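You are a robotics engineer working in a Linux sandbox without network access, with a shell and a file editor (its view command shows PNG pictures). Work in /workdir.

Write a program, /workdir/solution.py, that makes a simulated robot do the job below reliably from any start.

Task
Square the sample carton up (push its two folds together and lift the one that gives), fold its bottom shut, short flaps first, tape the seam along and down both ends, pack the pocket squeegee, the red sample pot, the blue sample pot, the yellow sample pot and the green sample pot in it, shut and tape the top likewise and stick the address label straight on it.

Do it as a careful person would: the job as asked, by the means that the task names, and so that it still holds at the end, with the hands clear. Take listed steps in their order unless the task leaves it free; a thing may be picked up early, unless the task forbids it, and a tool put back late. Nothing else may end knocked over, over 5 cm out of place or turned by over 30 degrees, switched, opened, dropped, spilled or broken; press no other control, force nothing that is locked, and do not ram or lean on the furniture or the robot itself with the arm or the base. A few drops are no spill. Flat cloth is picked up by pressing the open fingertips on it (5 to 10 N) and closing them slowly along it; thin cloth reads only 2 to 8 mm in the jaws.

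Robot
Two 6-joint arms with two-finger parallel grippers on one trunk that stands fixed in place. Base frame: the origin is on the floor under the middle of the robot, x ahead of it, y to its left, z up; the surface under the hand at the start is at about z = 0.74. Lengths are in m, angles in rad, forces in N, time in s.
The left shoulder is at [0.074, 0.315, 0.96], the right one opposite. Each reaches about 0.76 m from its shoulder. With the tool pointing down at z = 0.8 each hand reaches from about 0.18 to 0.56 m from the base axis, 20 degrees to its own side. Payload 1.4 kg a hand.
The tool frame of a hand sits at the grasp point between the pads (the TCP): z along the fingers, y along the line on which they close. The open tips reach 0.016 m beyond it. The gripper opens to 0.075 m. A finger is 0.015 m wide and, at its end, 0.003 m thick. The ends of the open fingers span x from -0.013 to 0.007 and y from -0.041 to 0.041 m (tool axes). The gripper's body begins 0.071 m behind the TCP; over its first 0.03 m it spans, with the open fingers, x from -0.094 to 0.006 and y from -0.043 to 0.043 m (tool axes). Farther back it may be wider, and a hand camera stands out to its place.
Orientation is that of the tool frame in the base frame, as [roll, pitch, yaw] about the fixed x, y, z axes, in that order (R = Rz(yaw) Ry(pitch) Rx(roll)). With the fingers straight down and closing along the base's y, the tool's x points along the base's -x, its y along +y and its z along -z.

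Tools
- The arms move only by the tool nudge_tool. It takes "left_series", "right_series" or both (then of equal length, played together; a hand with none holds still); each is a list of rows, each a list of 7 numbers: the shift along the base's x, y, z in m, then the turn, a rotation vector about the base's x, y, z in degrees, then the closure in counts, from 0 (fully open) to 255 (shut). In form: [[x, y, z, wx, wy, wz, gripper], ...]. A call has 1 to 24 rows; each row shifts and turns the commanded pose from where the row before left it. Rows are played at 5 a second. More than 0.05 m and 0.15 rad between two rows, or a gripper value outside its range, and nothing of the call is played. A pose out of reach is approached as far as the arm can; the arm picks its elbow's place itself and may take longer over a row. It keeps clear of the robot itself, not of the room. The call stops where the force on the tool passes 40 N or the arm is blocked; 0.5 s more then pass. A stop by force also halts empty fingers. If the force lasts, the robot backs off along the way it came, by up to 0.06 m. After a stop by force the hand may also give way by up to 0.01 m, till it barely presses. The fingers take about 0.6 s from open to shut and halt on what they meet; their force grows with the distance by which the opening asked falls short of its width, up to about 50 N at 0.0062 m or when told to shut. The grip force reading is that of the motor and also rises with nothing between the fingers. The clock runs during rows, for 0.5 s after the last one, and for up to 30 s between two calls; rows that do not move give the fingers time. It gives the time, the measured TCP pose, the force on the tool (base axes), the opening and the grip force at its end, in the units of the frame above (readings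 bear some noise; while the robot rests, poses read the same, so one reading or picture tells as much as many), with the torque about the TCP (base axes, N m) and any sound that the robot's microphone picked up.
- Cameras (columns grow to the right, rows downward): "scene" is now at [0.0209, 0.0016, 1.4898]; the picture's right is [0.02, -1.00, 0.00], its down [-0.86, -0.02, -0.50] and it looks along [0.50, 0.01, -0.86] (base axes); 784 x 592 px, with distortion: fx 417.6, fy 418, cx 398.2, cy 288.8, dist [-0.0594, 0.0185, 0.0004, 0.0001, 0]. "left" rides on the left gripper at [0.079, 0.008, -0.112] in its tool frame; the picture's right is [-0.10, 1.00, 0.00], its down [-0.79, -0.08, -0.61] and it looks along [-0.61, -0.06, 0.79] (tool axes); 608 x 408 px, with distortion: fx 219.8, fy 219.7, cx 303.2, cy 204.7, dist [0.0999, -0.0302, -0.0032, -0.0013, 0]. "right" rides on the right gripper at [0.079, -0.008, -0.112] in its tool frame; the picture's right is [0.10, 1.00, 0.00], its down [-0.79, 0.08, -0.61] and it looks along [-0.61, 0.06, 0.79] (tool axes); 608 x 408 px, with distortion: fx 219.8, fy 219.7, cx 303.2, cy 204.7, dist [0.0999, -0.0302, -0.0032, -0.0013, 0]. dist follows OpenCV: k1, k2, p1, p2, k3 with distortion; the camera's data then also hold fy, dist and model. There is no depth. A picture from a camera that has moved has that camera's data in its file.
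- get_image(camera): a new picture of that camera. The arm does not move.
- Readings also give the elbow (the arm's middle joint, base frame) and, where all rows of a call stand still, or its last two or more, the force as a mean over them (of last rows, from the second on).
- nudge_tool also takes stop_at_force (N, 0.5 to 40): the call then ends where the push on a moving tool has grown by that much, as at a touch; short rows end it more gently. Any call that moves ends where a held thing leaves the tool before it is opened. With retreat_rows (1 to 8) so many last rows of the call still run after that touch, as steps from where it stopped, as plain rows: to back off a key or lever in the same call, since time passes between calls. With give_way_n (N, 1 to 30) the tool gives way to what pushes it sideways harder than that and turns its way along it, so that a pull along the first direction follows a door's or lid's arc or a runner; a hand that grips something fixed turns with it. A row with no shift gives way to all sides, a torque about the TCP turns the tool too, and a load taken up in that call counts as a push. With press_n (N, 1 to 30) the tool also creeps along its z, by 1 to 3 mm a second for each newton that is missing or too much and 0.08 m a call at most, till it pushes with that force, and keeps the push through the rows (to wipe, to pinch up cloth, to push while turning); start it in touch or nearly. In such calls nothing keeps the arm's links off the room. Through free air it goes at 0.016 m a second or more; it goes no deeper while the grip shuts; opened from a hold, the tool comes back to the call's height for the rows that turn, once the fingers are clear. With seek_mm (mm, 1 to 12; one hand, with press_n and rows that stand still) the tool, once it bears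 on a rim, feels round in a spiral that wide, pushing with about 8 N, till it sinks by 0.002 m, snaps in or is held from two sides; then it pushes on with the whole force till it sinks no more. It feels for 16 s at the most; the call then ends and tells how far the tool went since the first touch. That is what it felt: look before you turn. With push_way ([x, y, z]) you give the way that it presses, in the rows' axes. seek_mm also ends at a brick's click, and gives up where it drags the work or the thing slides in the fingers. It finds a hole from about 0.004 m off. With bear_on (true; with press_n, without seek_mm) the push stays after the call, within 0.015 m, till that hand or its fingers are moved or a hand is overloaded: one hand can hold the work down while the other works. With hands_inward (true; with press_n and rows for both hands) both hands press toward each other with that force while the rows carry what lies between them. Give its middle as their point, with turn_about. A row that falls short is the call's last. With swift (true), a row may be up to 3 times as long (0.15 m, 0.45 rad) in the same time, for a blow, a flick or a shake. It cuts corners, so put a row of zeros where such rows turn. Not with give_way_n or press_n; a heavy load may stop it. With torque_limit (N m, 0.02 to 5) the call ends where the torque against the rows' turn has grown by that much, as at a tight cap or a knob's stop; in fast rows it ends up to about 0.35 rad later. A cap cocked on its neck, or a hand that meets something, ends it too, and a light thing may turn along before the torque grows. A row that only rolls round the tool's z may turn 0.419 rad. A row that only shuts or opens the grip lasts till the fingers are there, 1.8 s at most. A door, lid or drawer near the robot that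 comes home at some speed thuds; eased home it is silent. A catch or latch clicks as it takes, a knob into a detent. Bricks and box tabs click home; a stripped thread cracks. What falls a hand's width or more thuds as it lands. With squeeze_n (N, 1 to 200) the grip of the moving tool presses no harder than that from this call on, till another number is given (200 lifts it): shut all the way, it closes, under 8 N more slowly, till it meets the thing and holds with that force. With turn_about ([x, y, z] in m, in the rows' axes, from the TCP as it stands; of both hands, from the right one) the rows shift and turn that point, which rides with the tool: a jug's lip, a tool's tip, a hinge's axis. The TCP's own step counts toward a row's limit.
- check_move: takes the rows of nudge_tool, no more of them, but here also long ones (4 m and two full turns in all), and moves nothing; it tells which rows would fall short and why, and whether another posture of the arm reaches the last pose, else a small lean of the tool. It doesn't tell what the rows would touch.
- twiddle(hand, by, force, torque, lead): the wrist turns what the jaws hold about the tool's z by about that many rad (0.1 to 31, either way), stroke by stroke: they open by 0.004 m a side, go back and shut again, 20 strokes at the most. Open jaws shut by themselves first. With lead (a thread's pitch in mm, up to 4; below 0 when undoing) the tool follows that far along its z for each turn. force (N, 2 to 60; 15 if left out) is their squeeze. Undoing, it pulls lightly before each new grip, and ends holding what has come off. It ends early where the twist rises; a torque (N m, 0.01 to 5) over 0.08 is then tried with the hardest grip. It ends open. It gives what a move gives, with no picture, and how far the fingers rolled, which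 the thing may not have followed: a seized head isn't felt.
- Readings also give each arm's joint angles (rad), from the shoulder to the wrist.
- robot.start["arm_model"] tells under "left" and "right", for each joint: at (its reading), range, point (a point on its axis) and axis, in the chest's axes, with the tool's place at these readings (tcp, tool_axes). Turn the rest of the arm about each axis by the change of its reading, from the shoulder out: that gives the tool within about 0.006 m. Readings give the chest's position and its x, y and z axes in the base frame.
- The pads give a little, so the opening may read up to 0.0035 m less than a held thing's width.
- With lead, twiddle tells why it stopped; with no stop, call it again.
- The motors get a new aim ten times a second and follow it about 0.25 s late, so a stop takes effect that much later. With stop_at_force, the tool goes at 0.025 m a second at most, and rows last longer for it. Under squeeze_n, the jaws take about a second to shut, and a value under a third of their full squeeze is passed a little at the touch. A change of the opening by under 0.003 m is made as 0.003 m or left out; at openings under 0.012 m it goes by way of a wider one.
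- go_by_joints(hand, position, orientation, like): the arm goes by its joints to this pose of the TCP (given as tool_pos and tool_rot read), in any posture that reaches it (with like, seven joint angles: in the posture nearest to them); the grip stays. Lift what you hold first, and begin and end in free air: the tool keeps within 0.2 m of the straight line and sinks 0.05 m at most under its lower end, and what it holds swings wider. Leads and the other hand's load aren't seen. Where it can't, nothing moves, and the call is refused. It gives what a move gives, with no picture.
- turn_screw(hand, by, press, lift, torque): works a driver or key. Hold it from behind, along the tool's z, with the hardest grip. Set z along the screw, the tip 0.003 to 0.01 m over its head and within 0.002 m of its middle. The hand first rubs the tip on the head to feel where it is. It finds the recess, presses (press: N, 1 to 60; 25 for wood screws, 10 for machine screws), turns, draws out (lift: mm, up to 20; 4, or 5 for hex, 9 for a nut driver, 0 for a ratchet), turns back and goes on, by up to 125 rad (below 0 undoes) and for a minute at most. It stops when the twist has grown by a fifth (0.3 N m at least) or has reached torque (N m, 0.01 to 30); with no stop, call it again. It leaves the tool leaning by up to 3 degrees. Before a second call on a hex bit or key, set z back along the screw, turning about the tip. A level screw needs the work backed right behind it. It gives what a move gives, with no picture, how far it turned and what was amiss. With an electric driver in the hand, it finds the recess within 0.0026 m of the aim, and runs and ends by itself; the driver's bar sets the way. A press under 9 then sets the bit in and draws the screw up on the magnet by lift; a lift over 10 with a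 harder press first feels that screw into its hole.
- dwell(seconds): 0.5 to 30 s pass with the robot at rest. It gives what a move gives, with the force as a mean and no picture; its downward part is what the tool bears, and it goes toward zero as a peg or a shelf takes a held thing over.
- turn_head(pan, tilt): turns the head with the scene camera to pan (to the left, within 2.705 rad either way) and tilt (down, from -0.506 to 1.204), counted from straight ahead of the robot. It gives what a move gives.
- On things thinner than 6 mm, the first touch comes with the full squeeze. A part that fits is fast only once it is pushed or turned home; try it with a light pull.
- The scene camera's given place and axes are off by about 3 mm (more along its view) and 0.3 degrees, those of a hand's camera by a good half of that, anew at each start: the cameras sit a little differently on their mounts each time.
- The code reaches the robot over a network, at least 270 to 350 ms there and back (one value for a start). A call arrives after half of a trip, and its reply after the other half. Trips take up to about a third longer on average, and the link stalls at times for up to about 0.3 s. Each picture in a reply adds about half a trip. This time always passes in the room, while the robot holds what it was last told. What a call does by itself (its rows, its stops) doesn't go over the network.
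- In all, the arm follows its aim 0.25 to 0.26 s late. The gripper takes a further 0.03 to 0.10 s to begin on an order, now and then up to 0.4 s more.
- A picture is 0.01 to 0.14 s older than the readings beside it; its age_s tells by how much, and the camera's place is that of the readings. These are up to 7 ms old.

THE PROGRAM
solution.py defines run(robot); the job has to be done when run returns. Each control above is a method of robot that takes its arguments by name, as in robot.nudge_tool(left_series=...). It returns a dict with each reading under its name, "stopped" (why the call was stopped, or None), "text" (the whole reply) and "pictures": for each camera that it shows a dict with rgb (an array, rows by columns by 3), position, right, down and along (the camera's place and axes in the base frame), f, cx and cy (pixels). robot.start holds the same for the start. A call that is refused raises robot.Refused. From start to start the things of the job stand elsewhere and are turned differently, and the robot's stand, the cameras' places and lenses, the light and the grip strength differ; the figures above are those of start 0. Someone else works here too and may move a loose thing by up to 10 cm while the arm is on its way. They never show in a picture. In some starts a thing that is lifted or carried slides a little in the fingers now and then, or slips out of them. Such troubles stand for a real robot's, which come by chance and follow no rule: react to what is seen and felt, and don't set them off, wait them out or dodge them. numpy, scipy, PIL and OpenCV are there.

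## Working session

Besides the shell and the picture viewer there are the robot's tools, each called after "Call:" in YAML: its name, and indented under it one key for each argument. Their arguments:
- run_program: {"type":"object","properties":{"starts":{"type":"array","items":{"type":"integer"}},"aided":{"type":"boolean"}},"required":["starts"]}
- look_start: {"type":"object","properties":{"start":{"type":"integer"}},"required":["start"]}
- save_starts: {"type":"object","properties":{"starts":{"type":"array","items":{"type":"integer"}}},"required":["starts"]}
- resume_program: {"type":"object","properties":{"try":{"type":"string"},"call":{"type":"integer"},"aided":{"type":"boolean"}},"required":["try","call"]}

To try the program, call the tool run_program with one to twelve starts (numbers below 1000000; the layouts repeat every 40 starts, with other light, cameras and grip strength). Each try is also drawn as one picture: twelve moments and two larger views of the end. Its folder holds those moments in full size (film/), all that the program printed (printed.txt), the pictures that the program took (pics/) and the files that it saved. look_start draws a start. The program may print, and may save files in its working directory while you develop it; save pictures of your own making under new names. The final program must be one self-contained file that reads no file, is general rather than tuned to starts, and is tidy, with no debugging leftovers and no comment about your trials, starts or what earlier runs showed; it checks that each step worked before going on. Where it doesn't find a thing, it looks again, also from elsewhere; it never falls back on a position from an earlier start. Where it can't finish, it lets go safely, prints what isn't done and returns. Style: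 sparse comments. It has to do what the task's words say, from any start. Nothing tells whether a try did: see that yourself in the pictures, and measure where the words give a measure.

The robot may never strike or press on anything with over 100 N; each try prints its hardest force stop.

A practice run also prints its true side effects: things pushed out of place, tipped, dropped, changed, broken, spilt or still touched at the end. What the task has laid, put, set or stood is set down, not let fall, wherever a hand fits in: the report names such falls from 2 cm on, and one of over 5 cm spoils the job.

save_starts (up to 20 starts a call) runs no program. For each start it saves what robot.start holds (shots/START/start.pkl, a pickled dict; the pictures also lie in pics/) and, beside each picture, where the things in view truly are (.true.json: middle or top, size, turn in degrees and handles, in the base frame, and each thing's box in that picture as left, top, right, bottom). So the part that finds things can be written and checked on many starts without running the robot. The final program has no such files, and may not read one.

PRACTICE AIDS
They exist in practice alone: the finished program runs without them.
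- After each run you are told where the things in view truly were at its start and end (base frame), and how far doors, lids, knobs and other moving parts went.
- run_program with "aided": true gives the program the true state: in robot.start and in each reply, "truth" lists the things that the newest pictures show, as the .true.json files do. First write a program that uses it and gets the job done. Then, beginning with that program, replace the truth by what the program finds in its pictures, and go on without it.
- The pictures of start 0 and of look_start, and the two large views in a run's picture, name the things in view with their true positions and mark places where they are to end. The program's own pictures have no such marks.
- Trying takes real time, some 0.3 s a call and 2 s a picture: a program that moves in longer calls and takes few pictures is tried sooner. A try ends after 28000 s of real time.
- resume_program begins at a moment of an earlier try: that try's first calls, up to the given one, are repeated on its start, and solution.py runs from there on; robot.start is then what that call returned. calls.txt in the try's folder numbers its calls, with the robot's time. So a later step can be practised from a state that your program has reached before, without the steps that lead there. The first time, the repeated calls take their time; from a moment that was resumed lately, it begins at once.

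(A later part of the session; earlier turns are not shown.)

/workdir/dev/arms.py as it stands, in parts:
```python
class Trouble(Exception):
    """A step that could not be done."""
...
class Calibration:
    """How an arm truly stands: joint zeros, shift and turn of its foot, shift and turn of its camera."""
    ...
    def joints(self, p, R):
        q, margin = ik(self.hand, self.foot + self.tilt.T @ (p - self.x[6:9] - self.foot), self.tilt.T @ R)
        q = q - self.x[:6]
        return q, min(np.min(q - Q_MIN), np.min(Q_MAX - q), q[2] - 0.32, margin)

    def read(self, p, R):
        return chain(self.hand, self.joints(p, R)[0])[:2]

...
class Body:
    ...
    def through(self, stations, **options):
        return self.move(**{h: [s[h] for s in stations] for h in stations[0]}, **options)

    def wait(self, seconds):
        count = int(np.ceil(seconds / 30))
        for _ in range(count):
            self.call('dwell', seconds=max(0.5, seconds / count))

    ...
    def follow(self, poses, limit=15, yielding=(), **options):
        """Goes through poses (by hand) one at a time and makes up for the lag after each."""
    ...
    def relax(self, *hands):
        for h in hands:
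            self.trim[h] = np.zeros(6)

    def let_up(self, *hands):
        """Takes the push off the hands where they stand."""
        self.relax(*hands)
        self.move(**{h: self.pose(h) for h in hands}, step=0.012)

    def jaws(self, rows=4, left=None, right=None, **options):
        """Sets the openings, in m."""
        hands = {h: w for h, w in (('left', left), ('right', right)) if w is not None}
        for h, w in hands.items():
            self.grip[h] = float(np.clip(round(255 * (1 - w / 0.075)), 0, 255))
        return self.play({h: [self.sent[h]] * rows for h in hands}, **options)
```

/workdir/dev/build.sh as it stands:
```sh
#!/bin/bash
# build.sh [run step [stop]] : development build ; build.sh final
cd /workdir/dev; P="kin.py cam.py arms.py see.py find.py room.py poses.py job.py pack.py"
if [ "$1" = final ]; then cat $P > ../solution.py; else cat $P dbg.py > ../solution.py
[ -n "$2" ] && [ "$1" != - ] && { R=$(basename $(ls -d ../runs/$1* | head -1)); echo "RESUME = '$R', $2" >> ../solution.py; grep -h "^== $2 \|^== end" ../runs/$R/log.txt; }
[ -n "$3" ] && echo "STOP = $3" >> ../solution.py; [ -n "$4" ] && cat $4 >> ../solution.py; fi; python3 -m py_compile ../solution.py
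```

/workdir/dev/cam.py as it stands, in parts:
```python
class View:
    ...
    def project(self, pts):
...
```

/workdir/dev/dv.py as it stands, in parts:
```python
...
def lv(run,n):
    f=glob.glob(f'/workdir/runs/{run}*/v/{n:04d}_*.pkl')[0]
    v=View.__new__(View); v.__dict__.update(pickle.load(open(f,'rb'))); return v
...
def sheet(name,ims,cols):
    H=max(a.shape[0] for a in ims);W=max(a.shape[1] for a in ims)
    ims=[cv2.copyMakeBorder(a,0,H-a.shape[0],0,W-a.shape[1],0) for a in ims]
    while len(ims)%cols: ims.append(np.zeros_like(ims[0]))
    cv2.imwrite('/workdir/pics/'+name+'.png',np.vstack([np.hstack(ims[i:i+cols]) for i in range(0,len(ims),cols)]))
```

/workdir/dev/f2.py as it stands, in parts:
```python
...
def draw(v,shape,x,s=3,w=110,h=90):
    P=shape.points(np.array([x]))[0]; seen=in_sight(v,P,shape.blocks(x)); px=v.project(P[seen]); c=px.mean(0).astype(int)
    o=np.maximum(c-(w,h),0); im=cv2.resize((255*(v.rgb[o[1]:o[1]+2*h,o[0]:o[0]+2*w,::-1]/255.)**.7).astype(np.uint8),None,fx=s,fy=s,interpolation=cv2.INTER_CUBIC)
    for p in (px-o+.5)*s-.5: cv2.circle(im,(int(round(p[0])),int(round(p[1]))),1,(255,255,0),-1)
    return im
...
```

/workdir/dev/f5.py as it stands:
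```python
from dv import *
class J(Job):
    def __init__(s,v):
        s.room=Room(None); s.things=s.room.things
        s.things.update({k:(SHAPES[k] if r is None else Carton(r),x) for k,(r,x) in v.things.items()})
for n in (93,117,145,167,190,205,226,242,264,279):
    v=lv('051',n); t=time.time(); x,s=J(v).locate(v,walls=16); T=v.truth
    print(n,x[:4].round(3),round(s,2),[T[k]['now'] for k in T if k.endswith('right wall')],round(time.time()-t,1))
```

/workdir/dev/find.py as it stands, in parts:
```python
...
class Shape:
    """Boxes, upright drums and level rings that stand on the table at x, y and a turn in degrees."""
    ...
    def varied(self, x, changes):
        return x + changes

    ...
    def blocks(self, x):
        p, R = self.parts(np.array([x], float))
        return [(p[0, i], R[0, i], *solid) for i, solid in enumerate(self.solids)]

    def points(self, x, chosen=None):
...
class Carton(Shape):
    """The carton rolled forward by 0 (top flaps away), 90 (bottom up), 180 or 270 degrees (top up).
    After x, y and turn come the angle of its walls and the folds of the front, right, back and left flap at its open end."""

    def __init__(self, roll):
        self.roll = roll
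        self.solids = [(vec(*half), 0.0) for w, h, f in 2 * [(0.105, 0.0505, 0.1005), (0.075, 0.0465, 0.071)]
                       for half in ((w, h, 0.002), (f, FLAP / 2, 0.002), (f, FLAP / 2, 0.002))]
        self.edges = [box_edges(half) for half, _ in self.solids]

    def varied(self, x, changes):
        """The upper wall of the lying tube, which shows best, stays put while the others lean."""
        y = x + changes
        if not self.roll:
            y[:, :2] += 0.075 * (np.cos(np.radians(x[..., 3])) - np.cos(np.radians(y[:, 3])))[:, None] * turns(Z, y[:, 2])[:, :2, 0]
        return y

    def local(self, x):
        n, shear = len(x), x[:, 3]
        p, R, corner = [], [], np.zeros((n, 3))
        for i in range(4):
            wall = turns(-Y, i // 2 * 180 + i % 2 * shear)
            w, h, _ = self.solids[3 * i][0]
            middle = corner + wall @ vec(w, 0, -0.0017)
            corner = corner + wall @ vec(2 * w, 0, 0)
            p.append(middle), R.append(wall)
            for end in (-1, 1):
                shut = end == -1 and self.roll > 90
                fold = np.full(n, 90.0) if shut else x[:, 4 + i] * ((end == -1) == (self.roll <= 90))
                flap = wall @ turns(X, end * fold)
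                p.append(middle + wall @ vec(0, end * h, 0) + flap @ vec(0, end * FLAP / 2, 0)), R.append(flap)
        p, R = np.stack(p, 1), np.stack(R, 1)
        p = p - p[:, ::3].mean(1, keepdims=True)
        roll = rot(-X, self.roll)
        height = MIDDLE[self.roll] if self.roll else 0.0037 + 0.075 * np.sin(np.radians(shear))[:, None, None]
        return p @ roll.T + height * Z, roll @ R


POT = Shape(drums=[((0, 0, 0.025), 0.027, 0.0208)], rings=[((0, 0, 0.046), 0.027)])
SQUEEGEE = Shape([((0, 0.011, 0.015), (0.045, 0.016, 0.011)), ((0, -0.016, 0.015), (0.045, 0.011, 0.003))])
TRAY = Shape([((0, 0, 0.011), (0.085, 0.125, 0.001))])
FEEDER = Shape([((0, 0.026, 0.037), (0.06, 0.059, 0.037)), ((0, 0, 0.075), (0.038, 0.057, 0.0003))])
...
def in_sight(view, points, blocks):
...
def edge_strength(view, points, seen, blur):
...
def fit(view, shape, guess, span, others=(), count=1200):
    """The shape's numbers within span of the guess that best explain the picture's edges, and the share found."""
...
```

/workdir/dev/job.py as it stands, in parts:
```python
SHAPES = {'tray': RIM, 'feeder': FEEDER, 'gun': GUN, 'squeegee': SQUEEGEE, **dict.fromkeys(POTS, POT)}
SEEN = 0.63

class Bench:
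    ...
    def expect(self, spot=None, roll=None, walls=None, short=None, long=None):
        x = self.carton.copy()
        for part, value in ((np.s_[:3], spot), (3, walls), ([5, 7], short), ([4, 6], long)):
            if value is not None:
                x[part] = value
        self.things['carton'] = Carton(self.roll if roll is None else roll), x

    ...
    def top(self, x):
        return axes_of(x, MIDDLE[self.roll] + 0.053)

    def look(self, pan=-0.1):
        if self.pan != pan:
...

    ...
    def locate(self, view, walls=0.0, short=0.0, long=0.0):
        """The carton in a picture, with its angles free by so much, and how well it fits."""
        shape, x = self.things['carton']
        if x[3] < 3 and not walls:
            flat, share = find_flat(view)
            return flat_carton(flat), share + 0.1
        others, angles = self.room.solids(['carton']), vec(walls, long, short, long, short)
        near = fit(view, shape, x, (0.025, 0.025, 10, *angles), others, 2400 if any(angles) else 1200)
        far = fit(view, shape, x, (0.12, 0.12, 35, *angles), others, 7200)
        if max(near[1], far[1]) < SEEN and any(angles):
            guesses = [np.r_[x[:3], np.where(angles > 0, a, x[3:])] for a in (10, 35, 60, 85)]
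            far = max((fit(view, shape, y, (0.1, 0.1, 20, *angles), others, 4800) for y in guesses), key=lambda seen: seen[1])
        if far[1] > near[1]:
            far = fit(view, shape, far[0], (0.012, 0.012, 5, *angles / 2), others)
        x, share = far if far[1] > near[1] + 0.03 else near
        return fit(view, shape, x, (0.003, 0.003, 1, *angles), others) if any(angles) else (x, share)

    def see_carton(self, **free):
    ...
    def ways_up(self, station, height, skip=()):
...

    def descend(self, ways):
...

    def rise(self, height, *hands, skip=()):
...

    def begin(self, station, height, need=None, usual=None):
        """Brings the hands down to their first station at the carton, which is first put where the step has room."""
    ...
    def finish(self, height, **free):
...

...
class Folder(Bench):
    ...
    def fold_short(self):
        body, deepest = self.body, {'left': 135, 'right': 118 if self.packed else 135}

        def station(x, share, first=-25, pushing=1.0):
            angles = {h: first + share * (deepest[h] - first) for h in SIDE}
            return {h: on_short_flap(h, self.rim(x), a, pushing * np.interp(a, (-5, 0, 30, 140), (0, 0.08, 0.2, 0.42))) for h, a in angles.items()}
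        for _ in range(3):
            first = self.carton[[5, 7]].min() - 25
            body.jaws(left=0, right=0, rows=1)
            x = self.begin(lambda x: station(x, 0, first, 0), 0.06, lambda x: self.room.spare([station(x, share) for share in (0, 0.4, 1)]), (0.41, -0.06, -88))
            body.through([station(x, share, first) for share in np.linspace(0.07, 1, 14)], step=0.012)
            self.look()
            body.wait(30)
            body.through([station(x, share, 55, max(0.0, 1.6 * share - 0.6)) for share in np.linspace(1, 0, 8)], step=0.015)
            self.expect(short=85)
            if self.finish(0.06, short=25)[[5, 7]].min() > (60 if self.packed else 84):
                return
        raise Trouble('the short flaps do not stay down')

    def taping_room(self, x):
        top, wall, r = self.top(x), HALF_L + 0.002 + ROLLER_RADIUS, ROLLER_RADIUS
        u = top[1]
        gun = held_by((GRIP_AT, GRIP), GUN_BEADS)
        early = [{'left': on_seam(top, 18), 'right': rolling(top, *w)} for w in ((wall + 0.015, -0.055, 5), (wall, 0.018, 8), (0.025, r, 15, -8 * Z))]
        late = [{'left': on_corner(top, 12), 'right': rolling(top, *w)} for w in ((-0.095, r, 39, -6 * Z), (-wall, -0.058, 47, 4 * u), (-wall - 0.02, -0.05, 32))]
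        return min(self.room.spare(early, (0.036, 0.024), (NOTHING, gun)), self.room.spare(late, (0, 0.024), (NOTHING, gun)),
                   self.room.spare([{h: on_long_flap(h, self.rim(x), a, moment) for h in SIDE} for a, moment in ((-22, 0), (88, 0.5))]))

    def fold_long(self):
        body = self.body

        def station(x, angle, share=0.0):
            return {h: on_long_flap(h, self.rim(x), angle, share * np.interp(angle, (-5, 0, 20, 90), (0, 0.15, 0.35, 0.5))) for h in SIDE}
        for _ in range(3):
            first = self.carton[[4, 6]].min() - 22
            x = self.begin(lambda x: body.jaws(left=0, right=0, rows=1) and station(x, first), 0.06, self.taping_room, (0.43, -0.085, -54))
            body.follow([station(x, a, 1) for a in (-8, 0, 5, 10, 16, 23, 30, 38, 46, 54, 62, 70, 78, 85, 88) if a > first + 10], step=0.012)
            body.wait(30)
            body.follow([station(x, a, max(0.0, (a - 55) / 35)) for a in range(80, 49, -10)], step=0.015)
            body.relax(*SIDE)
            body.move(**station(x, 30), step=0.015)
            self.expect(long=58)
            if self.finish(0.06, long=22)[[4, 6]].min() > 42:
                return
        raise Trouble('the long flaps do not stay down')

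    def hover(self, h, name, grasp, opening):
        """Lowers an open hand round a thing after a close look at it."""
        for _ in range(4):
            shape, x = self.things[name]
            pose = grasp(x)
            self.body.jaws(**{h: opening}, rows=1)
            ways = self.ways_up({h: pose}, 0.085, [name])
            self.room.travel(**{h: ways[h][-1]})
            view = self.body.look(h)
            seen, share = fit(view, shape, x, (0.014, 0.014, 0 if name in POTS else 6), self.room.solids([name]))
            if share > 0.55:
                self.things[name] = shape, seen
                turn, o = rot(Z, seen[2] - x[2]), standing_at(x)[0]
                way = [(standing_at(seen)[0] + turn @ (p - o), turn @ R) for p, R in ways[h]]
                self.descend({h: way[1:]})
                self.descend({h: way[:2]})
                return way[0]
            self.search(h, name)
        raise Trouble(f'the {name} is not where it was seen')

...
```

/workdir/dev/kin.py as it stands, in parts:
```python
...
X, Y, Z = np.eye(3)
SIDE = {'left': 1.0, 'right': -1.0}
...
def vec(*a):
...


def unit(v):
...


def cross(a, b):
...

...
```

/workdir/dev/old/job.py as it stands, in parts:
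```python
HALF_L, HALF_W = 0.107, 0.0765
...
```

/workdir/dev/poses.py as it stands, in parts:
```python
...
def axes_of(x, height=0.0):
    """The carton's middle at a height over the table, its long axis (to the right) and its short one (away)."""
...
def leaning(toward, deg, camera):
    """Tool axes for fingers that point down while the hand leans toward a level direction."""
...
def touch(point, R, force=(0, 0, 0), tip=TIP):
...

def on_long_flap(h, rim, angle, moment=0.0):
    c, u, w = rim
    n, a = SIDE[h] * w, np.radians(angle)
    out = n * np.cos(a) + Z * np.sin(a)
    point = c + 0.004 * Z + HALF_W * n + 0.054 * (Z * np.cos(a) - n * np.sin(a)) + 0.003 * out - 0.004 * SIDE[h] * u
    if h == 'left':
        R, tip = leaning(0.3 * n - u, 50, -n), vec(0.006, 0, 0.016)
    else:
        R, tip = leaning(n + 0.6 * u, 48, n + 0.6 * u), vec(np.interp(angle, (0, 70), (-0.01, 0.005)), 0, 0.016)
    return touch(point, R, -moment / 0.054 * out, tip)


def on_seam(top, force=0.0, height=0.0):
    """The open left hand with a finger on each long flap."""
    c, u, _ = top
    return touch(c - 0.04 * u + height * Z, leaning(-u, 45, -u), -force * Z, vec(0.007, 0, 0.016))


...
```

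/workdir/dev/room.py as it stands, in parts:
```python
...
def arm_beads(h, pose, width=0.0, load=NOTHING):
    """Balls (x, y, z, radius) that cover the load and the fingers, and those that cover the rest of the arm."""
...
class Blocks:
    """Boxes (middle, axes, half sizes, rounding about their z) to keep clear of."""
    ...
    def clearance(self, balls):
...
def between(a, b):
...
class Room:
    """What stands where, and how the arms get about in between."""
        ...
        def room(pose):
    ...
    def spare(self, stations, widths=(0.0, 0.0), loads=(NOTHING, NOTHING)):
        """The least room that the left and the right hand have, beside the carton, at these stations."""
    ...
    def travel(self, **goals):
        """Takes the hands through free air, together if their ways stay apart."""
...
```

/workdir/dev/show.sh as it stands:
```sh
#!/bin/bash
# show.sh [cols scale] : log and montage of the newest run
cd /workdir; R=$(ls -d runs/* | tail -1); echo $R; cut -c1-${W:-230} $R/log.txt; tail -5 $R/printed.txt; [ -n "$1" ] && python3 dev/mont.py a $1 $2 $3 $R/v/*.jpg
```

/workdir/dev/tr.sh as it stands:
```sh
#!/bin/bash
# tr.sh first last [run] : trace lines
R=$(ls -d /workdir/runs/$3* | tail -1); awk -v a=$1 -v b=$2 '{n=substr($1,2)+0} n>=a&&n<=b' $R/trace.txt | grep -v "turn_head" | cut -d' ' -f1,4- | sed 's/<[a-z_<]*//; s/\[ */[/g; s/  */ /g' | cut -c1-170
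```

```bash
cd /workdir/dev; cat > f6.py <<'E'
from dv import *
from f2 import draw
def score(v,shape,X,blur=.8,ref=None):
    P=shape.points(np.array([ref]))[0]; seen=in_sight(v,P,shape.blocks(ref)); ch=seen.sum(1)>2; px=v.project(P[ch])
    w=seen[ch].mean(1)*np.sqrt(np.linalg.norm(px[:,0]-px[:,-1],axis=1))
    return np.log1p(edge_strength(v,shape.points(X,ch),seen[ch],blur)/.05)@w
ims=[]
for n,x in ((242,(.374,-.086,-100.96,83.03)),(279,(.362,-.103,-101.35,84.56))):
    v=lv('051',n); sh=Carton(0); x=vec(*x,0,0,0,0); d=np.zeros((25,8)); d[:,3]=np.arange(-2,10.5,.5); X=sh.varied(x,d)
    print(X[:,3].round(1)[::2]); print(score(v,sh,X,ref=x).round(0)[::2]); print(score(v,sh,X,ref=X[14]).round(0)[::2])
    ims+=[draw(v,sh,x,3,100,95),draw(v,sh,X[13],3,100,95)]
sheet('b',[i[285:] for i in ims],2)
E
python3 f6.py
```

```text
[81. 82. 83. 84. 85. 86. 87. 88. 89. 90. 91. 92. 93.]
[283. 295. 309. 295. 284. 284. 284. 279. 268. 264. 259. 255. 250.]
[259. 258. 257. 256. 261. 263. 268. 264. 256. 252. 248. 246. 242.]
[82.6 83.6 84.6 85.6 86.6 87.6 88.6 89.6 90.6 91.6 92.6 93.6 94.6]
[295. 316. 331. 315. 298. 305. 300. 287. 279. 278. 276. 269. 269.]
[272. 271. 269. 272. 272. 282. 282. 269. 263. 264. 263. 257. 257.]
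```

View /workdir/pics/b.png

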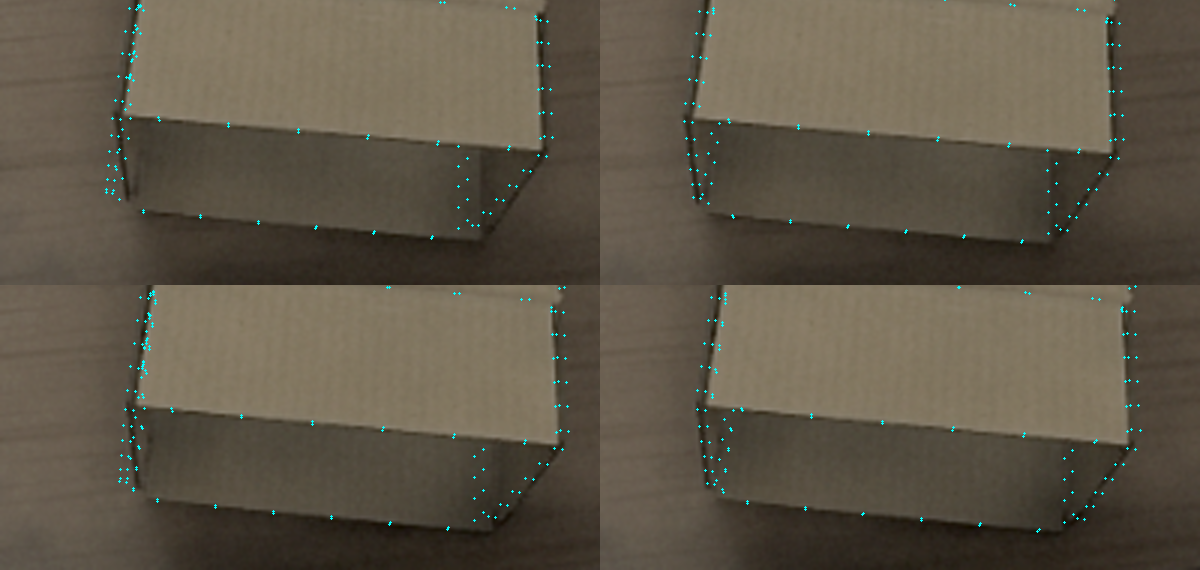

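```bash
cd /workdir/dev; python3 - <<'E'
p='find.py'; s=open(p).read()
s=s.replace('''

POT = Shape(''','''

MOUTH = Carton(0)
MOUTH.edges = [e[(e[:, :, 1] < -0.036).all(1) & (i % 3 == 1)] for i, e in enumerate(MOUTH.edges)]
POT = Shape(''',1)
open(p,'w').write(s)
p='job.py'; s=open(p).read()
s=s.replace('''        return fit(view, shape, x, (0.003, 0.003, 1, *angles), others) if any(angles) else (x, share)
''','''        if walls and x[3] > 45:
            x = fit(view, MOUTH, x, (0, 0, 0, *angles), others, 200)[0]
        return x, share
''')
open(p,'w').write(s)
E
python3 f5.py
```

```text
93 [   0.407   -0.115 -100.617    7.947] 0.78 [9.1] 0.9
117 [   0.413   -0.069 -101.038   65.59 ] 0.84 [65.2] 0.9
145 [   0.404   -0.072 -100.974   92.46 ] 0.84 [92.7] 0.7
167 [   0.395   -0.07  -101.033   92.221] 0.85 [92.7] 0.7
190 [   0.385   -0.07  -101.398   92.64 ] 0.87 [92.7] 0.8
205 [   0.384   -0.077 -101.401   87.486] 0.88 [87.7] 0.8
226 [   0.374   -0.085 -100.976   92.459] 0.87 [92.7] 0.9
242 [   0.373   -0.092 -100.955   87.616] 0.86 [88.0] 0.7
264 [   0.362   -0.102 -101.395   92.605] 0.84 [92.7] 0.7
279 [   0.361   -0.108 -101.397   88.532] 0.84 [88.5] 0.8
```

```bash
cd /workdir/dev; ./build.sh 050 1 8
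```

```text
== 1 square the carton call 40 t=88 real 0
```

Call:
resume_program:
  try: "049_start16"
  call: 40
  aided: true

```text
start 16: the program ran to its end; ended at 587 s after 181 calls; force stops 0; side effects: none; picture: runs/052_start16/film.png
truly, at the start (base frame, m): sample carton middle [0.407, -0.03, 0.742], turned -85.0 degrees; pocket squeegee middle [0.456, 0.258, 0.755], turned 105.0 degrees; sample carton inside top [0.363, -0.034, 0.818], turned -85.0 degrees; red sample pot middle [0.387, 0.2, 0.765], turned 90.0 degrees; blue sample pot middle [0.37, 0.285, 0.765], turned 99.0 degrees; yellow sample pot middle [0.304, 0.183, 0.765], turned 108.0 degrees; green sample pot middle [0.287, 0.268, 0.765], turned 117.0 degrees; address label middle [0.483, -0.394, 0.815], turned -91.0 degrees; sample carton front bottom flap middle [0.319, -0.038, 0.742], turned to 0.0 degrees (shut 90.0, open 0.0); sample carton left bottom flap middle [0.32, -0.007, 0.748], turned to 0.0 degrees (shut 90.0, open 0.0); sample carton back bottom flap middle [0.331, -0.187, 0.751], turned to 0.0 degrees (shut 90.0, open 0.0); goods tray middle [0.379, 0.243, 0.746], turned 102.0 degrees; sample carton left wall middle [0.405, 0.0, 0.748], turned to 2.0 degrees (shut 90.0, open 0.0); sample carton back wall middle [0.419, -0.18, 0.751], turned to 178.0 degrees (shut 90.0, open 0.0); sample carton left top flap middle [0.49, 0.006, 0.748], turned to 0.0 degrees (shut 90.0, open 0.0); sample carton front top flap middle [0.496, -0.023, 0.742], turned to 0.0 degrees (shut 90.0, open 0.0)
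truly, at the end (base frame, m): sample carton middle [0.332, -0.061, 0.866], turned -86.0 degrees; pocket squeegee middle [0.456, 0.258, 0.755], turned 105.0 degrees; sample carton inside top [0.409, -0.056, 0.911], turned -86.0 degrees; red sample pot middle [0.387, 0.2, 0.765], turned 90.0 degrees; blue sample pot middle [0.37, 0.285, 0.765], turned 99.0 degrees; yellow sample pot middle [0.304, 0.183, 0.765], turned 108.0 degrees; green sample pot middle [0.287, 0.268, 0.765], turned 117.0 degrees; address label middle [0.483, -0.394, 0.815], turned -91.0 degrees; red tape gun middle [0.407, -0.555, 0.769], turned 7.0 degrees; label feeder middle [0.509, -0.394, 0.777], turned -91.0 degrees; goods tray middle [0.379, 0.243, 0.746], turned 102.0 degrees; sample carton right wall middle [0.416, -0.164, 0.866], turned to 88.6 degrees (shut 90.0, open 0.0); sample carton right bottom flap middle [0.415, -0.126, 0.912], turned to 91.7 degrees (shut 90.0, open 0.0)
truly, parts that move: sample carton front bottom flap turns from 90 (shut) to 0 (open) degrees: 0 at the start, -1.5 to 0.1 on the way, -1.4 at the end; sample carton left bottom flap turns from 90 (shut) to 0 (open) degrees: 0 at the start, 0 to 151.2 on the way, 91.9 at the end; sample carton back bottom flap turns from 90 (shut) to 0 (open) degrees: 0 at the start, -1.5 to 0 on the way, -1.4 at the end; sample carton left wall turns from 90 (shut) to 0 (open) degrees: 2 at the start, 2 to 135 on the way, 88.6 at the end; sample carton back wall turns from 90 (shut) to 0 (open) degrees: 178 at the start, 45 to 178 on the way, 91.4 at the end; sample carton left top flap turns from 90 (shut) to 0 (open) degrees: 0 at the start, 0 to 1.8 on the way, 1.3 at the end; sample carton front top flap turns from 90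 (shut) to 0 (open) degrees: 0 at the start, 0 to 0.1 on the way, 0.1 at the end; sample carton right wall turns from 90 (shut) to 0 (open) degrees: 2 at the start, 2 to 135 on the way, 88.6 at the end
```

```bash
cd /workdir/dev; ./show.sh | tail -n +8 | head -60
```

```text
  #92 see_carton [405 -115 -100.9 9.6 0 0 0 0] 0.80  | T [ 405 -114  758] -100.9 bw=170 rw=10
  #116 see_carton [412 -70 -101.4 65.7 0 0 0 0] 0.84  | T rw=65
  #139 look [429  -1 796] 75.8 bw=45 rw=135
  #144 see_carton [400 -71 -103.6 92.7 0 0 0 0] 0.85  | T rw=93
  #153 look [400 -78 819] -103.5 bw=92 lw=88 rw=88
  #158 see_carton [399 -76 -103.6 88.7 0 0 0 0] 0.86  | T rw=89
== 2 turn it bottom up call 158 t=359 real 285
  #171 see_carton [413 -92 -88.6 88.7 0 0 0 0] 0.88  | T rw=88
  arranged [413 -92 -88.6] need 14 stand 41
  #183 see_carton [416 -60 -88.7 88.7 0 0 0 0] 0.77  | T rw=86
== 3 fold the short bottom flaps call 183 t=417 real 345
  arranged [416 -60 -88.7] need 27 stand 54
  #192 look [410 -58 866] -86.5 bw=92 lb=150 lw=88 rb=151 rw=88
  #197 see_carton [413 -58 -87.1 88.7 0 106 0 84] 0.72  | T rb=92 rw=88
  arranged [413 -58 -87.1] need 25 stand 53
  #204 look [409 -58 866] -86.2 bw=92 lb=151 lw=88 rb=150 rw=88
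  #209 see_carton [411 -57 -87.1 88.7 0 107 0 83] 0.72  | T rb=92 rw=88
  arranged [411 -57 -87.1] need 25 stand 52
  #216 look [409 -58 866] -86.2 bw=91 lb=150 lw=89 rb=151 rw=89
  #221 see_carton [412 -56 -87.1 88.7 0 105 0 84] 0.74  | T rb=92 rw=89
Traceback (most recent call last):
  File "solution.py", line 2244, in run
    step()
    ~~~~^^
  File "solution.py", line 1634, in fold_short
    raise Trouble('the short flaps do not stay down')
<run_path>.Trouble: the short flaps do not stay down
```

```bash
cd /workdir/dev; cat > f7.py <<'E'
from dv import *
from f2 import draw
class J(Job):
    def __init__(s,v):
        s.room=Room(None); s.things=s.room.things
        s.things.update({k:(SHAPES[k] if r is None else Carton(r),x) for k,(r,x) in v.things.items()})
if __name__=='__main__':
  ims=[]
  for n,x in ((183,(.416,-.06,-88.7,88.7,0,0,0,0)),(197,(.413,-.058,-87.1,88.7,0,106,0,84)),(197,(.410,-.058,-86.5,88.5,0,92,0,92))):
    ims.append(draw(lv('052',n),Carton(90),vec(*x),2,115,105))
  sheet('b',ims,3)
E
python3 f7.py
```

```text
(no output)
```

View /workdir/pics/b.png

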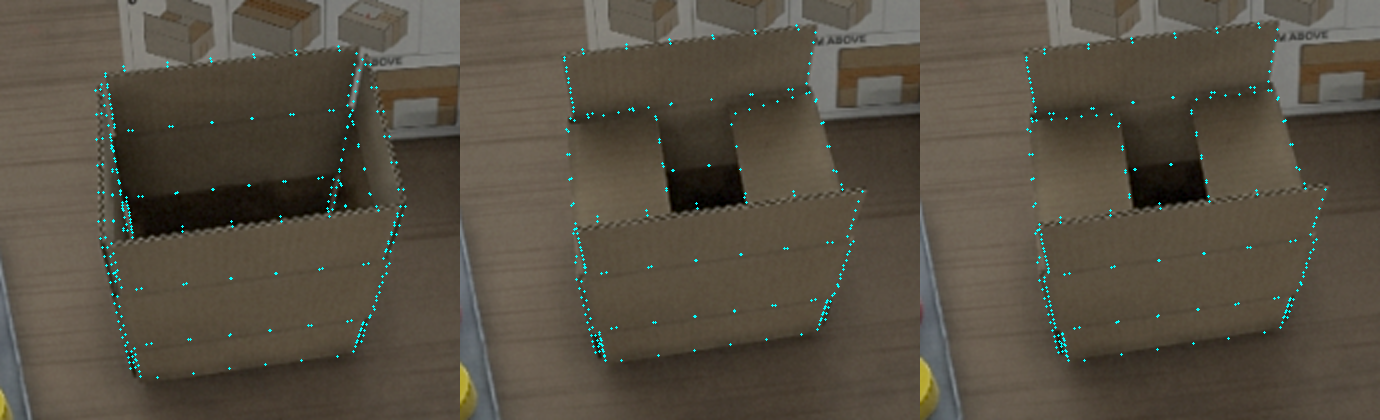

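```bash
cd /workdir/dev; python3 - <<'E'
p='job.py'; s=open(p).read()
s=s.replace('''            if self.finish(0.06, short=25)[[5, 7]].min() > (60 if self.packed else 84):
                return
''','''            if self.finish(0.06, short=20)[[5, 7]].min() > 55:
                return self.expect(short=88)
''')
open(p,'w').write(s)
E
./build.sh 052 3 8
```

```text
== 3 fold the short bottom flaps call 183 t=417 real 345
```

Call:
resume_program:
  try: "052_start16"
  call: 183
  aided: true

```text
start 16: the program ran to its end; ended at 779 s after 134 calls; force stops 0; side effects: none; picture: runs/053_start16/film.png
truly, at the start (base frame, m): sample carton middle [0.407, -0.03, 0.742], turned -85.0 degrees; pocket squeegee middle [0.456, 0.258, 0.755], turned 105.0 degrees; sample carton inside top [0.363, -0.034, 0.818], turned -85.0 degrees; red sample pot middle [0.387, 0.2, 0.765], turned 90.0 degrees; blue sample pot middle [0.37, 0.285, 0.765], turned 99.0 degrees; yellow sample pot middle [0.304, 0.183, 0.765], turned 108.0 degrees; green sample pot middle [0.287, 0.268, 0.765], turned 117.0 degrees; address label middle [0.483, -0.394, 0.815], turned -91.0 degrees; sample carton front bottom flap middle [0.319, -0.038, 0.742], turned to 0.0 degrees (shut 90.0, open 0.0); sample carton left bottom flap middle [0.32, -0.007, 0.748], turned to 0.0 degrees (shut 90.0, open 0.0); sample carton back bottom flap middle [0.331, -0.187, 0.751], turned to 0.0 degrees (shut 90.0, open 0.0); goods tray middle [0.379, 0.243, 0.746], turned 102.0 degrees; sample carton left wall middle [0.405, 0.0, 0.748], turned to 2.0 degrees (shut 90.0, open 0.0); sample carton back wall middle [0.419, -0.18, 0.751], turned to 178.0 degrees (shut 90.0, open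 0.0); sample carton left top flap middle [0.49, 0.006, 0.748], turned to 0.0 degrees (shut 90.0, open 0.0); sample carton front top flap middle [0.496, -0.023, 0.742], turned to 0.0 degrees (shut 90.0, open 0.0)
truly, at the end (base frame, m): sample carton middle [0.428, -0.047, 0.866], turned -53.0 degrees; pocket squeegee middle [0.456, 0.258, 0.755], turned 105.0 degrees; sample carton inside top [0.49, 0.0, 0.911], turned -53.0 degrees; red sample pot middle [0.387, 0.2, 0.765], turned 90.0 degrees; blue sample pot middle [0.37, 0.285, 0.765], turned 99.0 degrees; yellow sample pot middle [0.304, 0.183, 0.765], turned 108.0 degrees; green sample pot middle [0.287, 0.268, 0.765], turned 117.0 degrees; address label middle [0.483, -0.394, 0.815], turned -91.0 degrees; red tape gun middle [0.407, -0.555, 0.769], turned 7.0 degrees; label feeder middle [0.509, -0.394, 0.777], turned -91.0 degrees; goods tray middle [0.379, 0.243, 0.746], turned 102.0 degrees
truly, parts that move: sample carton front bottom flap turns from 90 (shut) to 0 (open) degrees: 0 at the start, -1.4 to 38.5 on the way, 17 at the end; sample carton left bottom flap turns from 90 (shut) to 0 (open) degrees: 0 at the start, 0 to 149.7 on the way, 90.7 at the end; sample carton back bottom flap turns from 90 (shut) to 0 (open) degrees: 0 at the start, -1.3 to 88.9 on the way, 52.4 at the end; sample carton left wall turns from 90 (shut) to 0 (open) degrees: 2 at the start, 2 to 135 on the way, 87.4 at the end; sample carton back wall turns from 90 (shut) to 0 (open) degrees: 178 at the start, 45 to 178 on the way, 92.6 at the end; sample carton left top flap turns from 90 (shut) to 0 (open) degrees: 0 at the start, 0 to 1.8 on the way, 1.3 at the end; sample carton front top flap turns from 90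 (shut) to 0 (open) degrees: 0 at the start, -1.3 to 0.9 on the way, -0.1 at the end; sample carton right wall turns from 90 (shut) to 0 (open) degrees: 2 at the start, 2 to 135 on the way, 87.4 at the end
```

```bash
cd /workdir/dev; ./show.sh | head -60
```

```text
runs/053_start16
== 3 fold the short bottom flaps call 183 t=418 real 306
  arranged [416 -60 -88.7] need 27 stand 54
  #192 look [411 -60 866] -86.8 bw=92 lb=150 lw=88 rb=151 rw=88
  #197 see_carton [414 -59 -87.5 88.7 0 107 0 84] 0.72  | T rb=92 rw=88
== 4 fold the long bottom flaps call 197 t=475 real 374
  #210 see_carton [444 -42 -52.7 88.7 0 88 0 88] 0.67  | T 
  arranged [444 -42 -52.7] need 23 stand 18
  #239 see_carton [452 -18 -51.0 88.7 58 88 35 88] 0.64  | T 
  arranged [452 -18 -51.0] need 19 stand 10
  #242 in_place [461 -25 -54.5 88.7 58 88 35 88] 0.68  | T [483 -15 866] -51.8 bb=52 bw=93 Fb=17 lb=91 lw=87 rb=92 rw=87
  #263 see_carton [483 6 -63.1 88.7 45 88 42 88] 0.65  | T 
  #276 see_carton [439 -40 -58.9 88.7 45 88 42 88] 0.63  | T 
  #280 in_place [441 -45 -57.3 88.7 45 88 42 88] 0.68  | T [460 -34 866] -53.2 bb=52 Fb=17 lb=91 lw=87 rb=91 rw=87
  #289 see_carton [442 -43 -55.4 88.7 45 88 42 88] 0.62 NOT FOUND | T 
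  #291 see_carton [442 -41 -56.4 88.7 45 88 42 88] 0.60 NOT FOUND | T 
  #293 see_carton [444 -43 -55.6 88.7 45 88 42 88] 0.63  | T 
  arranged [444 -43 -55.6] need 12 stand 19
  #297 in_place [441 -37 -56.7 88.7 45 88 42 88] 0.67  | T [462 -29 866] -50.9 bb=52 bw=93 Fb=17 lb=91 lw=87 rb=91 rw=87
  #317 see_carton [471 -10 -57.4 88.7 61 88 41 88] 0.63  | T 
Traceback (most recent call last):
  File "solution.py", line 2244, in run
    step()
    ~~~~^^
  File "solution.py", line 1661, in fold_long
    raise Trouble('the long flaps do not stay down')
<run_path>.Trouble: the long flaps do not stay down
```

```bash
cd /workdir/dev; ./tr.sh 213 238; cat > f8.py <<'E'
from f7 import *
ims=[]
for n,x in ((210,(.444,-.042,-52.7,88.7,0,88,0,88)),(239,(.452,-.018,-51,88.7,58,88,35,88)),(239,(.483,-.015,-51.8,87,17,91,52,91))):
    ims.append(draw(lv('053',n),Carton(90),vec(*x),2,115,115))
sheet('b',ims,3)
E
python3 f8.py
```

```text
#214 descend t=517 | l [522 34 978] lag [0 -2 3] 0d F [1 -1 2] w0 | r [358 -129 971] lag [-2 -6 2] 0d F [3 -1 3] w0 
#215 descend t=518 | l [521 34 975] lag [0 -1 0] 0d F [5 0 2] w0 | r [360 -123 969] lag [0 0 -1] 0d F [-3 -2 -1] w0 
#216 fold_long t=519 | l [512 30 971] lag [0 2 -9] 1d F [-5 2 -1] w0 | r [370 -114 972] lag [-1 1 -2] 0d F [-1 -1 -3] w0 
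#217 fold_long t=520 | l [500 21 981] lag [-5 -3 0] 1d F [-5 2 -2] w0 | r [381 -107 979] lag [4 3 5] 1d F [-4 -3 -1] w0 
#218 fold_long t=522 | l [500 19 981] lag [-2 -1 0] 1d F [4 1 0] w0 | r [382 -106 976] lag [2 1 1] 0d F [-2 -1 1] w0 
#219 fold_long t=523 | l [498 19 978] lag [0 1 -2] 1d F [5 2 1] w0 | r [385 -104 974] lag [1 0 -1] 0d F [-4 -4 -1] w0 
#220 fold_long t=524 | l [495 16 978] lag [1 1 -1] 1d F [4 4 -1] w0 | r [388 -102 973] lag [-1 -2 -3] 1d F [-7 -5 1] w0 
#221 fold_long t=525 | l [494 15 972] lag [5 4 -5] 2d F [8 4 2] w0 | r [391 -96 973] lag [-4 -1 -2] 1d F [-7 -4 1] w0 
#222 fold_long t=526 | l [491 14 971] lag [7 7 -4] 2d F [2 5 1] w0 | r [391 -93 966] lag [-8 -3 -7] 2d F [-8 -5 4] w0 
#223 fold_long t=528 | l [483 8 967] lag [4 5 -3] 1d F [6 5 3] w0 | r [397 -88 963] lag [-8 -3 -7] 2d F [-7 -6 3] w0 
#224 fold_long t=529 | l [464 -9 966] lag [-10 -8 0] 2d F [10 1 4] w0 | r [404 -84 961] lag [-6 -3 -6] 2d F [-6 -5 2] w0 
#225 fold_long t=530 | l [452 -14 960] lag [-18 -10 -1] 4d F [6 -1 4] w0 | r [424 -74 965] lag [9 3 2] 2d F [-6 -2 1] w0 
#226 fold_long t=531 | l [456 -10 953] lag [-11 -4 -2] 3d F [3 -1 4] w0 | r [424 -70 963] lag [5 2 5] 2d F [-1 -3 6] w0 
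#227 fold_long t=533 | l [459 -7 943] lag [-4 1 -5] 1d F [0 -1 5] w0 | r [424 -69 956] lag [2 1 3] 1d F [-3 -2 5] w0 
#228 fold_long t=534 | l [464 -3 930] lag [2 7 -11] 3d F [1 -1 5] w0 | r [410 -76 922] lag [-14 -8 -24] 5d F [4 1 0] w0 
#229 fold_long t=535 | l [463 -4 925] lag [2 7 -9] 2d F [-2 0 5] w0 | r [414 -75 922] lag [-11 -8 -17] 5d F [1 1 -1] w0 
#230 fold_long t=536 | l [463 -4 925] lag [2 7 -7] 2d F [1 0 5] w0 | r [416 -73 926] lag [-9 -6 -11] 4d F [0 -1 0] w0 
#231 fold_long t=567 | l [463 -4 924] lag [2 7 -7] 2d F [-3 1 3] w0 | r [416 -73 926] lag [-10 -6 -11] 4d F [0 0 0] w0 
#232 fold_long t=568 | l [467 -11 939] lag [6 -1 0] 1d F [-1 2 0] w0 | r [433 -60 961] lag [9 8 17] 4d F [-4 -3 -2] w0 
#233 fold_long t=570 | l [467 -15 964] lag [3 -7 16] 3d F [4 -1 0] w0 | r [436 -58 975] lag [14 12 22] 6d F [5 1 1] w0 
#234 fold_long t=571 | l [474 -11 975] lag [7 -6 19] 4d F [-7 2 -2] w0 | r [427 -68 976] lag [9 5 17] 4d F [0 0 0] w0 
#235 fold_long t=572 | l [478 -3 977] lag [6 -1 14] 3d F [-3 1 -2] w0 | r [418 -75 974] lag [5 3 9] 2d F [1 1 0] w0 
#236 fold_long t=574 | l [483 5 975] lag [-1 -2 1] 1d F [-5 1 -1] w0 | r [402 -92 975] lag [2 -2 2] 0d F [2 1 0] w0 
#237 rise t=575 | l [485 6 1029] lag [1 -1 -6] 1d F [-3 1 -3] w0 | r [400 -94 1032] lag [1 -4 -1] 1d F [1 0 -2] w0 
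#238 park t=579 
```

View /workdir/pics/b.png

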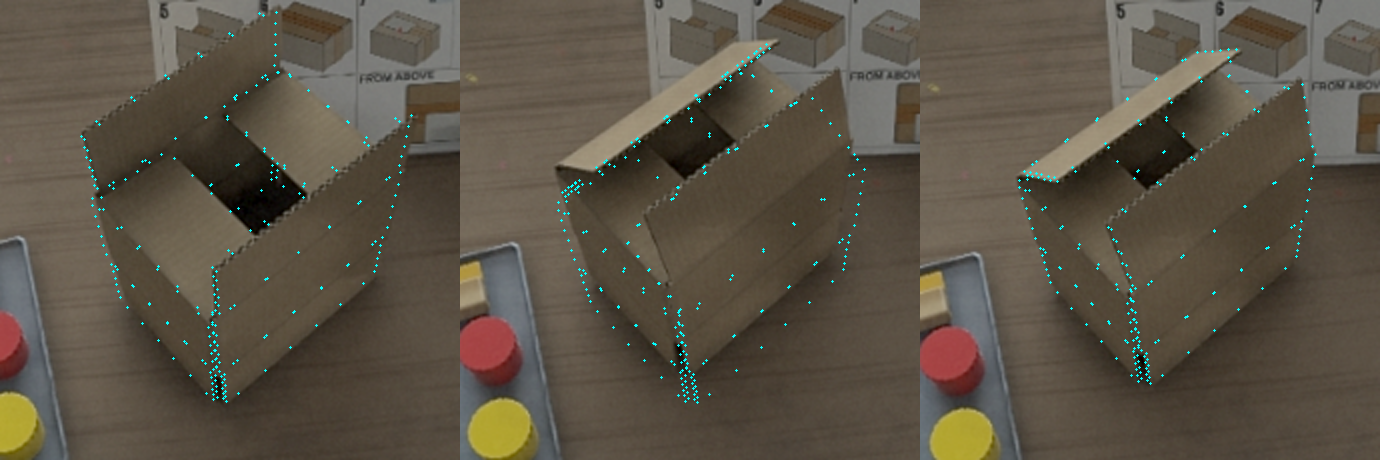

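```bash
cd /workdir/dev; python3 - <<'E'
p='poses.py'; s=open(p).read()
old=s[s.index("def on_long_flap"):s.index("def on_seam")]
new='''def on_flap_root(rim, down=0.0, away=0.0, height=0.0):
    """The right hand on the folded short flap at its end, near the crease."""
    c, u, w = rim
    lean = unit(u - 0.6 * w)
    return touch(c + 0.086 * u - 0.028 * w + height * Z, leaning(lean, 40, cross(lean, Z)), away * w - down * Z)


def on_long_flap(h, rim, angle, force=0.0):
    """The left hand on the far long flap, or the right one on the near."""
    c, u, w = rim
    n, a = SIDE[h] * w, np.radians(angle)
    out, up = n * np.cos(a) + Z * np.sin(a), Z * np.cos(a) - n * np.sin(a)
    point = c + 0.004 * Z + HALF_W * n + 0.056 * up + 0.003 * out
    if h == 'left':
        return touch(point + 0.015 * u, leaning(0.3 * n - u, 50, -n), -force * out, vec(0.006, 0, 0.016))
    return touch(point + 0.035 * u, leaning(n, 50, -u), -force * (out + 0.5 * np.cos(a) * up))


'''
s=s.replace(old,new)
open(p,'w').write(s)
p='job.py'; s=open(p).read()
old=s[s.index("    def fold_long"):s.index("    def hover")]
new='''    def fold_long(self):
        """Folds one long flap after the other, while the other hand holds down what has been folded before."""
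        body, angles = self.body, (-8, 0, 6, 13, 21, 29, 37, 46, 55, 64, 73, 81, 88)

        def force(angle):
            return np.interp(angle, (-5, 0, 20, 90), (0, 2.5, 5.5, 9))

        def station(x):
            return {'left': on_long_flap('left', self.rim(x), x[6] - 22), 'right': on_flap_root(self.rim(x), height=0.02)}
        for _ in range(3):
            body.jaws(left=0, right=0, rows=1)
            x = self.begin(station, 0.07, self.taping_room, TAPING)
            rim = self.rim(x)
            body.follow([{'right': on_flap_root(rim, down)} for down in (2, 7, 12)], limit=4, yielding=['right'], step=0.008)
            body.follow([{'left': on_long_flap('left', rim, a, force(a)), 'right': on_flap_root(rim, 12, 0.7 * force(a) * np.cos(np.radians(a)))}
                         for a in angles if a > x[6] - 12], limit=7, yielding=['right'], step=0.012)
            body.follow([{'left': on_long_flap('left', rim, 88, 15)}] * 2, limit=4, yielding=['left'], step=0.012)
            body.let_up('right')
            self.expect(long=(x[4], 88))
            self.rise(0.04, 'right')
            ways = self.ways_up({'right': on_long_flap('right', rim, x[4] - 22)}, 0.04)
            self.room.travel(right=ways['right'][-1])
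            self.descend(ways)
            body.follow([{'right': on_long_flap('right', rim, a, force(a))} for a in angles if a > x[4] - 12], limit=7, step=0.012)
            self.look()
            body.wait(30)
            body.relax(*SIDE)
            body.through([{h: on_long_flap(h, rim, a, max(0, a - 55) / 5) for h in SIDE} for a in (88, 78, 68, 58, 48, 32)], step=0.012)
            self.expect(long=52)
            if self.finish(0.06, long=16)[[4, 6]].min() > 40:
                return
        raise Trouble('the long flaps do not stay down')

'''
s=s.replace(old,new)
s=s.replace('''self.room.spare([{h: on_long_flap(h, self.rim(x), a, moment) for h in SIDE} for a, moment in ((-22, 0), (88, 0.5))]))''','''self.room.spare([{'left': on_long_flap('left', rim, -22), 'right': on_flap_root(rim, 12)},
                                    {'left': on_long_flap('left', rim, 88, 15), 'right': on_long_flap('right', rim, -22)}]))''')
s=s.replace("top, wall, r = self.top(x), HALF_L","top, rim, wall, r = self.top(x), self.rim(x), HALF_L")
s=s.replace("self.taping_room, (0.43, -0.085, -54)","self.taping_room, TAPING").replace("SEEN = 0.63","TAPING = vec(0.43, -0.085, -54)\nSEEN = 0.6")
open(p,'w').write(s)
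E
cat > k1.py <<'E'
from dv import *
b=type('B',(),{})(); 
for roll,H in ((90,.126),(270,.0528)):
  for x in ((.444,-.042,-52.7),(.43,-.085,-54)):
    rim=axes_of(x,H+.047); cal={h:Calibration(h) for h in SIDE}
    def m(h,p): q,mg=cal[h].joints(*p[:2]); return f'{mg:.2f}'+str(np.degrees(q).round().astype(int))
    B=lambda h,p: np.concatenate(arm_beads(h,p))
    print(roll,x,'root',m('right',on_flap_root(rim)),'near',[m('right',on_long_flap('right',rim,a)) for a in (-22,88)],'far',[m('left',on_long_flap('left',rim,a)) for a in (-22,88)])
    print('   gaps',[round(between(B('left',on_long_flap('left',rim,a)),B('right',on_flap_root(rim))),3) for a in (0,45,88)],[round(between(B('left',on_long_flap('left',rim,88)),B('right',on_long_flap('right',rim,a))),3) for a in (0,45,88)])
    print('   box: root',[round(Blocks(Carton(roll).blocks((*x,90,0,105,a,90))).clearance(B('right',on_flap_root(rim))[np.r_[8:36,44:100]]),3) for a in (0,30,60,88)],
      'left vs near flap',[round(Blocks(Carton(roll).blocks((*x,90,0,90,a,90))[:3]).clearance(B('left',on_long_flap('left',rim,a))),3) for a in (30,60,88)])
E
python3 k1.py
```

```text
90 (0.444, -0.042, -52.7) root 0.25[ 7 49 57 74 50  1] near ['0.66[ 12 -15 137  11  71  73]', '0.71[ 18   6 129  -4  76  78]'] far ['0.66[17 41 68 36 52 61]', '0.86[25 33 93 14 58 69]']
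   gaps [np.float64(0.135), np.float64(0.103), np.float64(0.083)] [np.float64(0.111), np.float64(0.069), np.float64(0.041)]
   box: root [np.float64(0.011), np.float64(0.011), np.float64(0.011), np.float64(0.011)] left vs near flap [np.float64(0.089), np.float64(0.06), np.float64(0.037)]
90 (0.43, -0.085, -54) root 0.26[ 2 43 66 73 50 -4] near ['0.60[  3 -21 141  15  66  68]', '0.69[ 12   1 135  -3  72  74]'] far ['0.63[22 42 66 33 55 65]', '0.80[30 35 90 13 60 72]']
   gaps [np.float64(0.135), np.float64(0.103), np.float64(0.083)] [np.float64(0.111), np.float64(0.069), np.float64(0.041)]
   box: root [np.float64(0.011), np.float64(0.011), np.float64(0.011), np.float64(0.011)] left vs near flap [np.float64(0.089), np.float64(0.06), np.float64(0.037)]
270 (0.444, -0.042, -52.7) root 0.50[ 7 52 68 59 50  1] near ['0.46[ 12  -5 149 -11  71  73]', '0.68[ 18  19 136 -23  76  78]'] far ['0.88[17 45 78 21 52 61]', '0.86[25 41 98  1 58 69]']
   gaps [np.float64(0.135), np.float64(0.103), np.float64(0.083)] [np.float64(0.111), np.float64(0.069), np.float64(0.041)]
   box: root [np.float64(0.011), np.float64(0.002), np.float64(-0.002), np.float64(0.006)] left vs near flap [np.float64(-0.006), np.float64(-0.012), np.float64(-0.014)]
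270 (0.43, -0.085, -54) root 0.50[ 2 48 76 59 50 -4] near ['0.39[  3 -11 153  -7  66  68]', '0.57[ 12  14 142 -24  72  74]'] far ['0.86[22 46 77 19 55 65]', '0.80[30 42 96  0 60 72]']
   gaps [np.float64(0.135), np.float64(0.103), np.float64(0.083)] [np.float64(0.111), np.float64(0.069), np.float64(0.041)]
   box: root [np.float64(0.011), np.float64(0.002), np.float64(-0.002), np.float64(0.006)] left vs near flap [np.float64(-0.006), np.float64(-0.012), np.float64(-0.014)]
```

```bash
cd /workdir/dev; python3 - <<'E'
p='find.py'; s=open(p).read()
s=s.replace("else x[:, 4 + i] * ((end","else x[:, 4 + (i if self.roll < 270 else (2 - i) % 4)] * ((end")
s=s.replace("the folds of the front, right, back and left flap","the folds of the near, right, far and left flap")
open(p,'w').write(s)
E
python3 k1.py | grep box; ./build.sh 053 4 8
```

```text
   box: root [np.float64(0.011), np.float64(0.011), np.float64(0.011), np.float64(0.011)] left vs near flap [np.float64(0.089), np.float64(0.06), np.float64(0.037)]
   box: root [np.float64(0.011), np.float64(0.011), np.float64(0.011), np.float64(0.011)] left vs near flap [np.float64(0.089), np.float64(0.06), np.float64(0.037)]
   box: root [np.float64(0.011), np.float64(0.011), np.float64(0.011), np.float64(0.011)] left vs near flap [np.float64(0.0), np.float64(-0.0), np.float64(-0.002)]
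   box: root [np.float64(0.011), np.float64(0.011), np.float64(0.011), np.float64(0.011)] left vs near flap [np.float64(0.0), np.float64(-0.0), np.float64(-0.002)]
== 4 fold the long bottom flaps call 197 t=475 real 374
```

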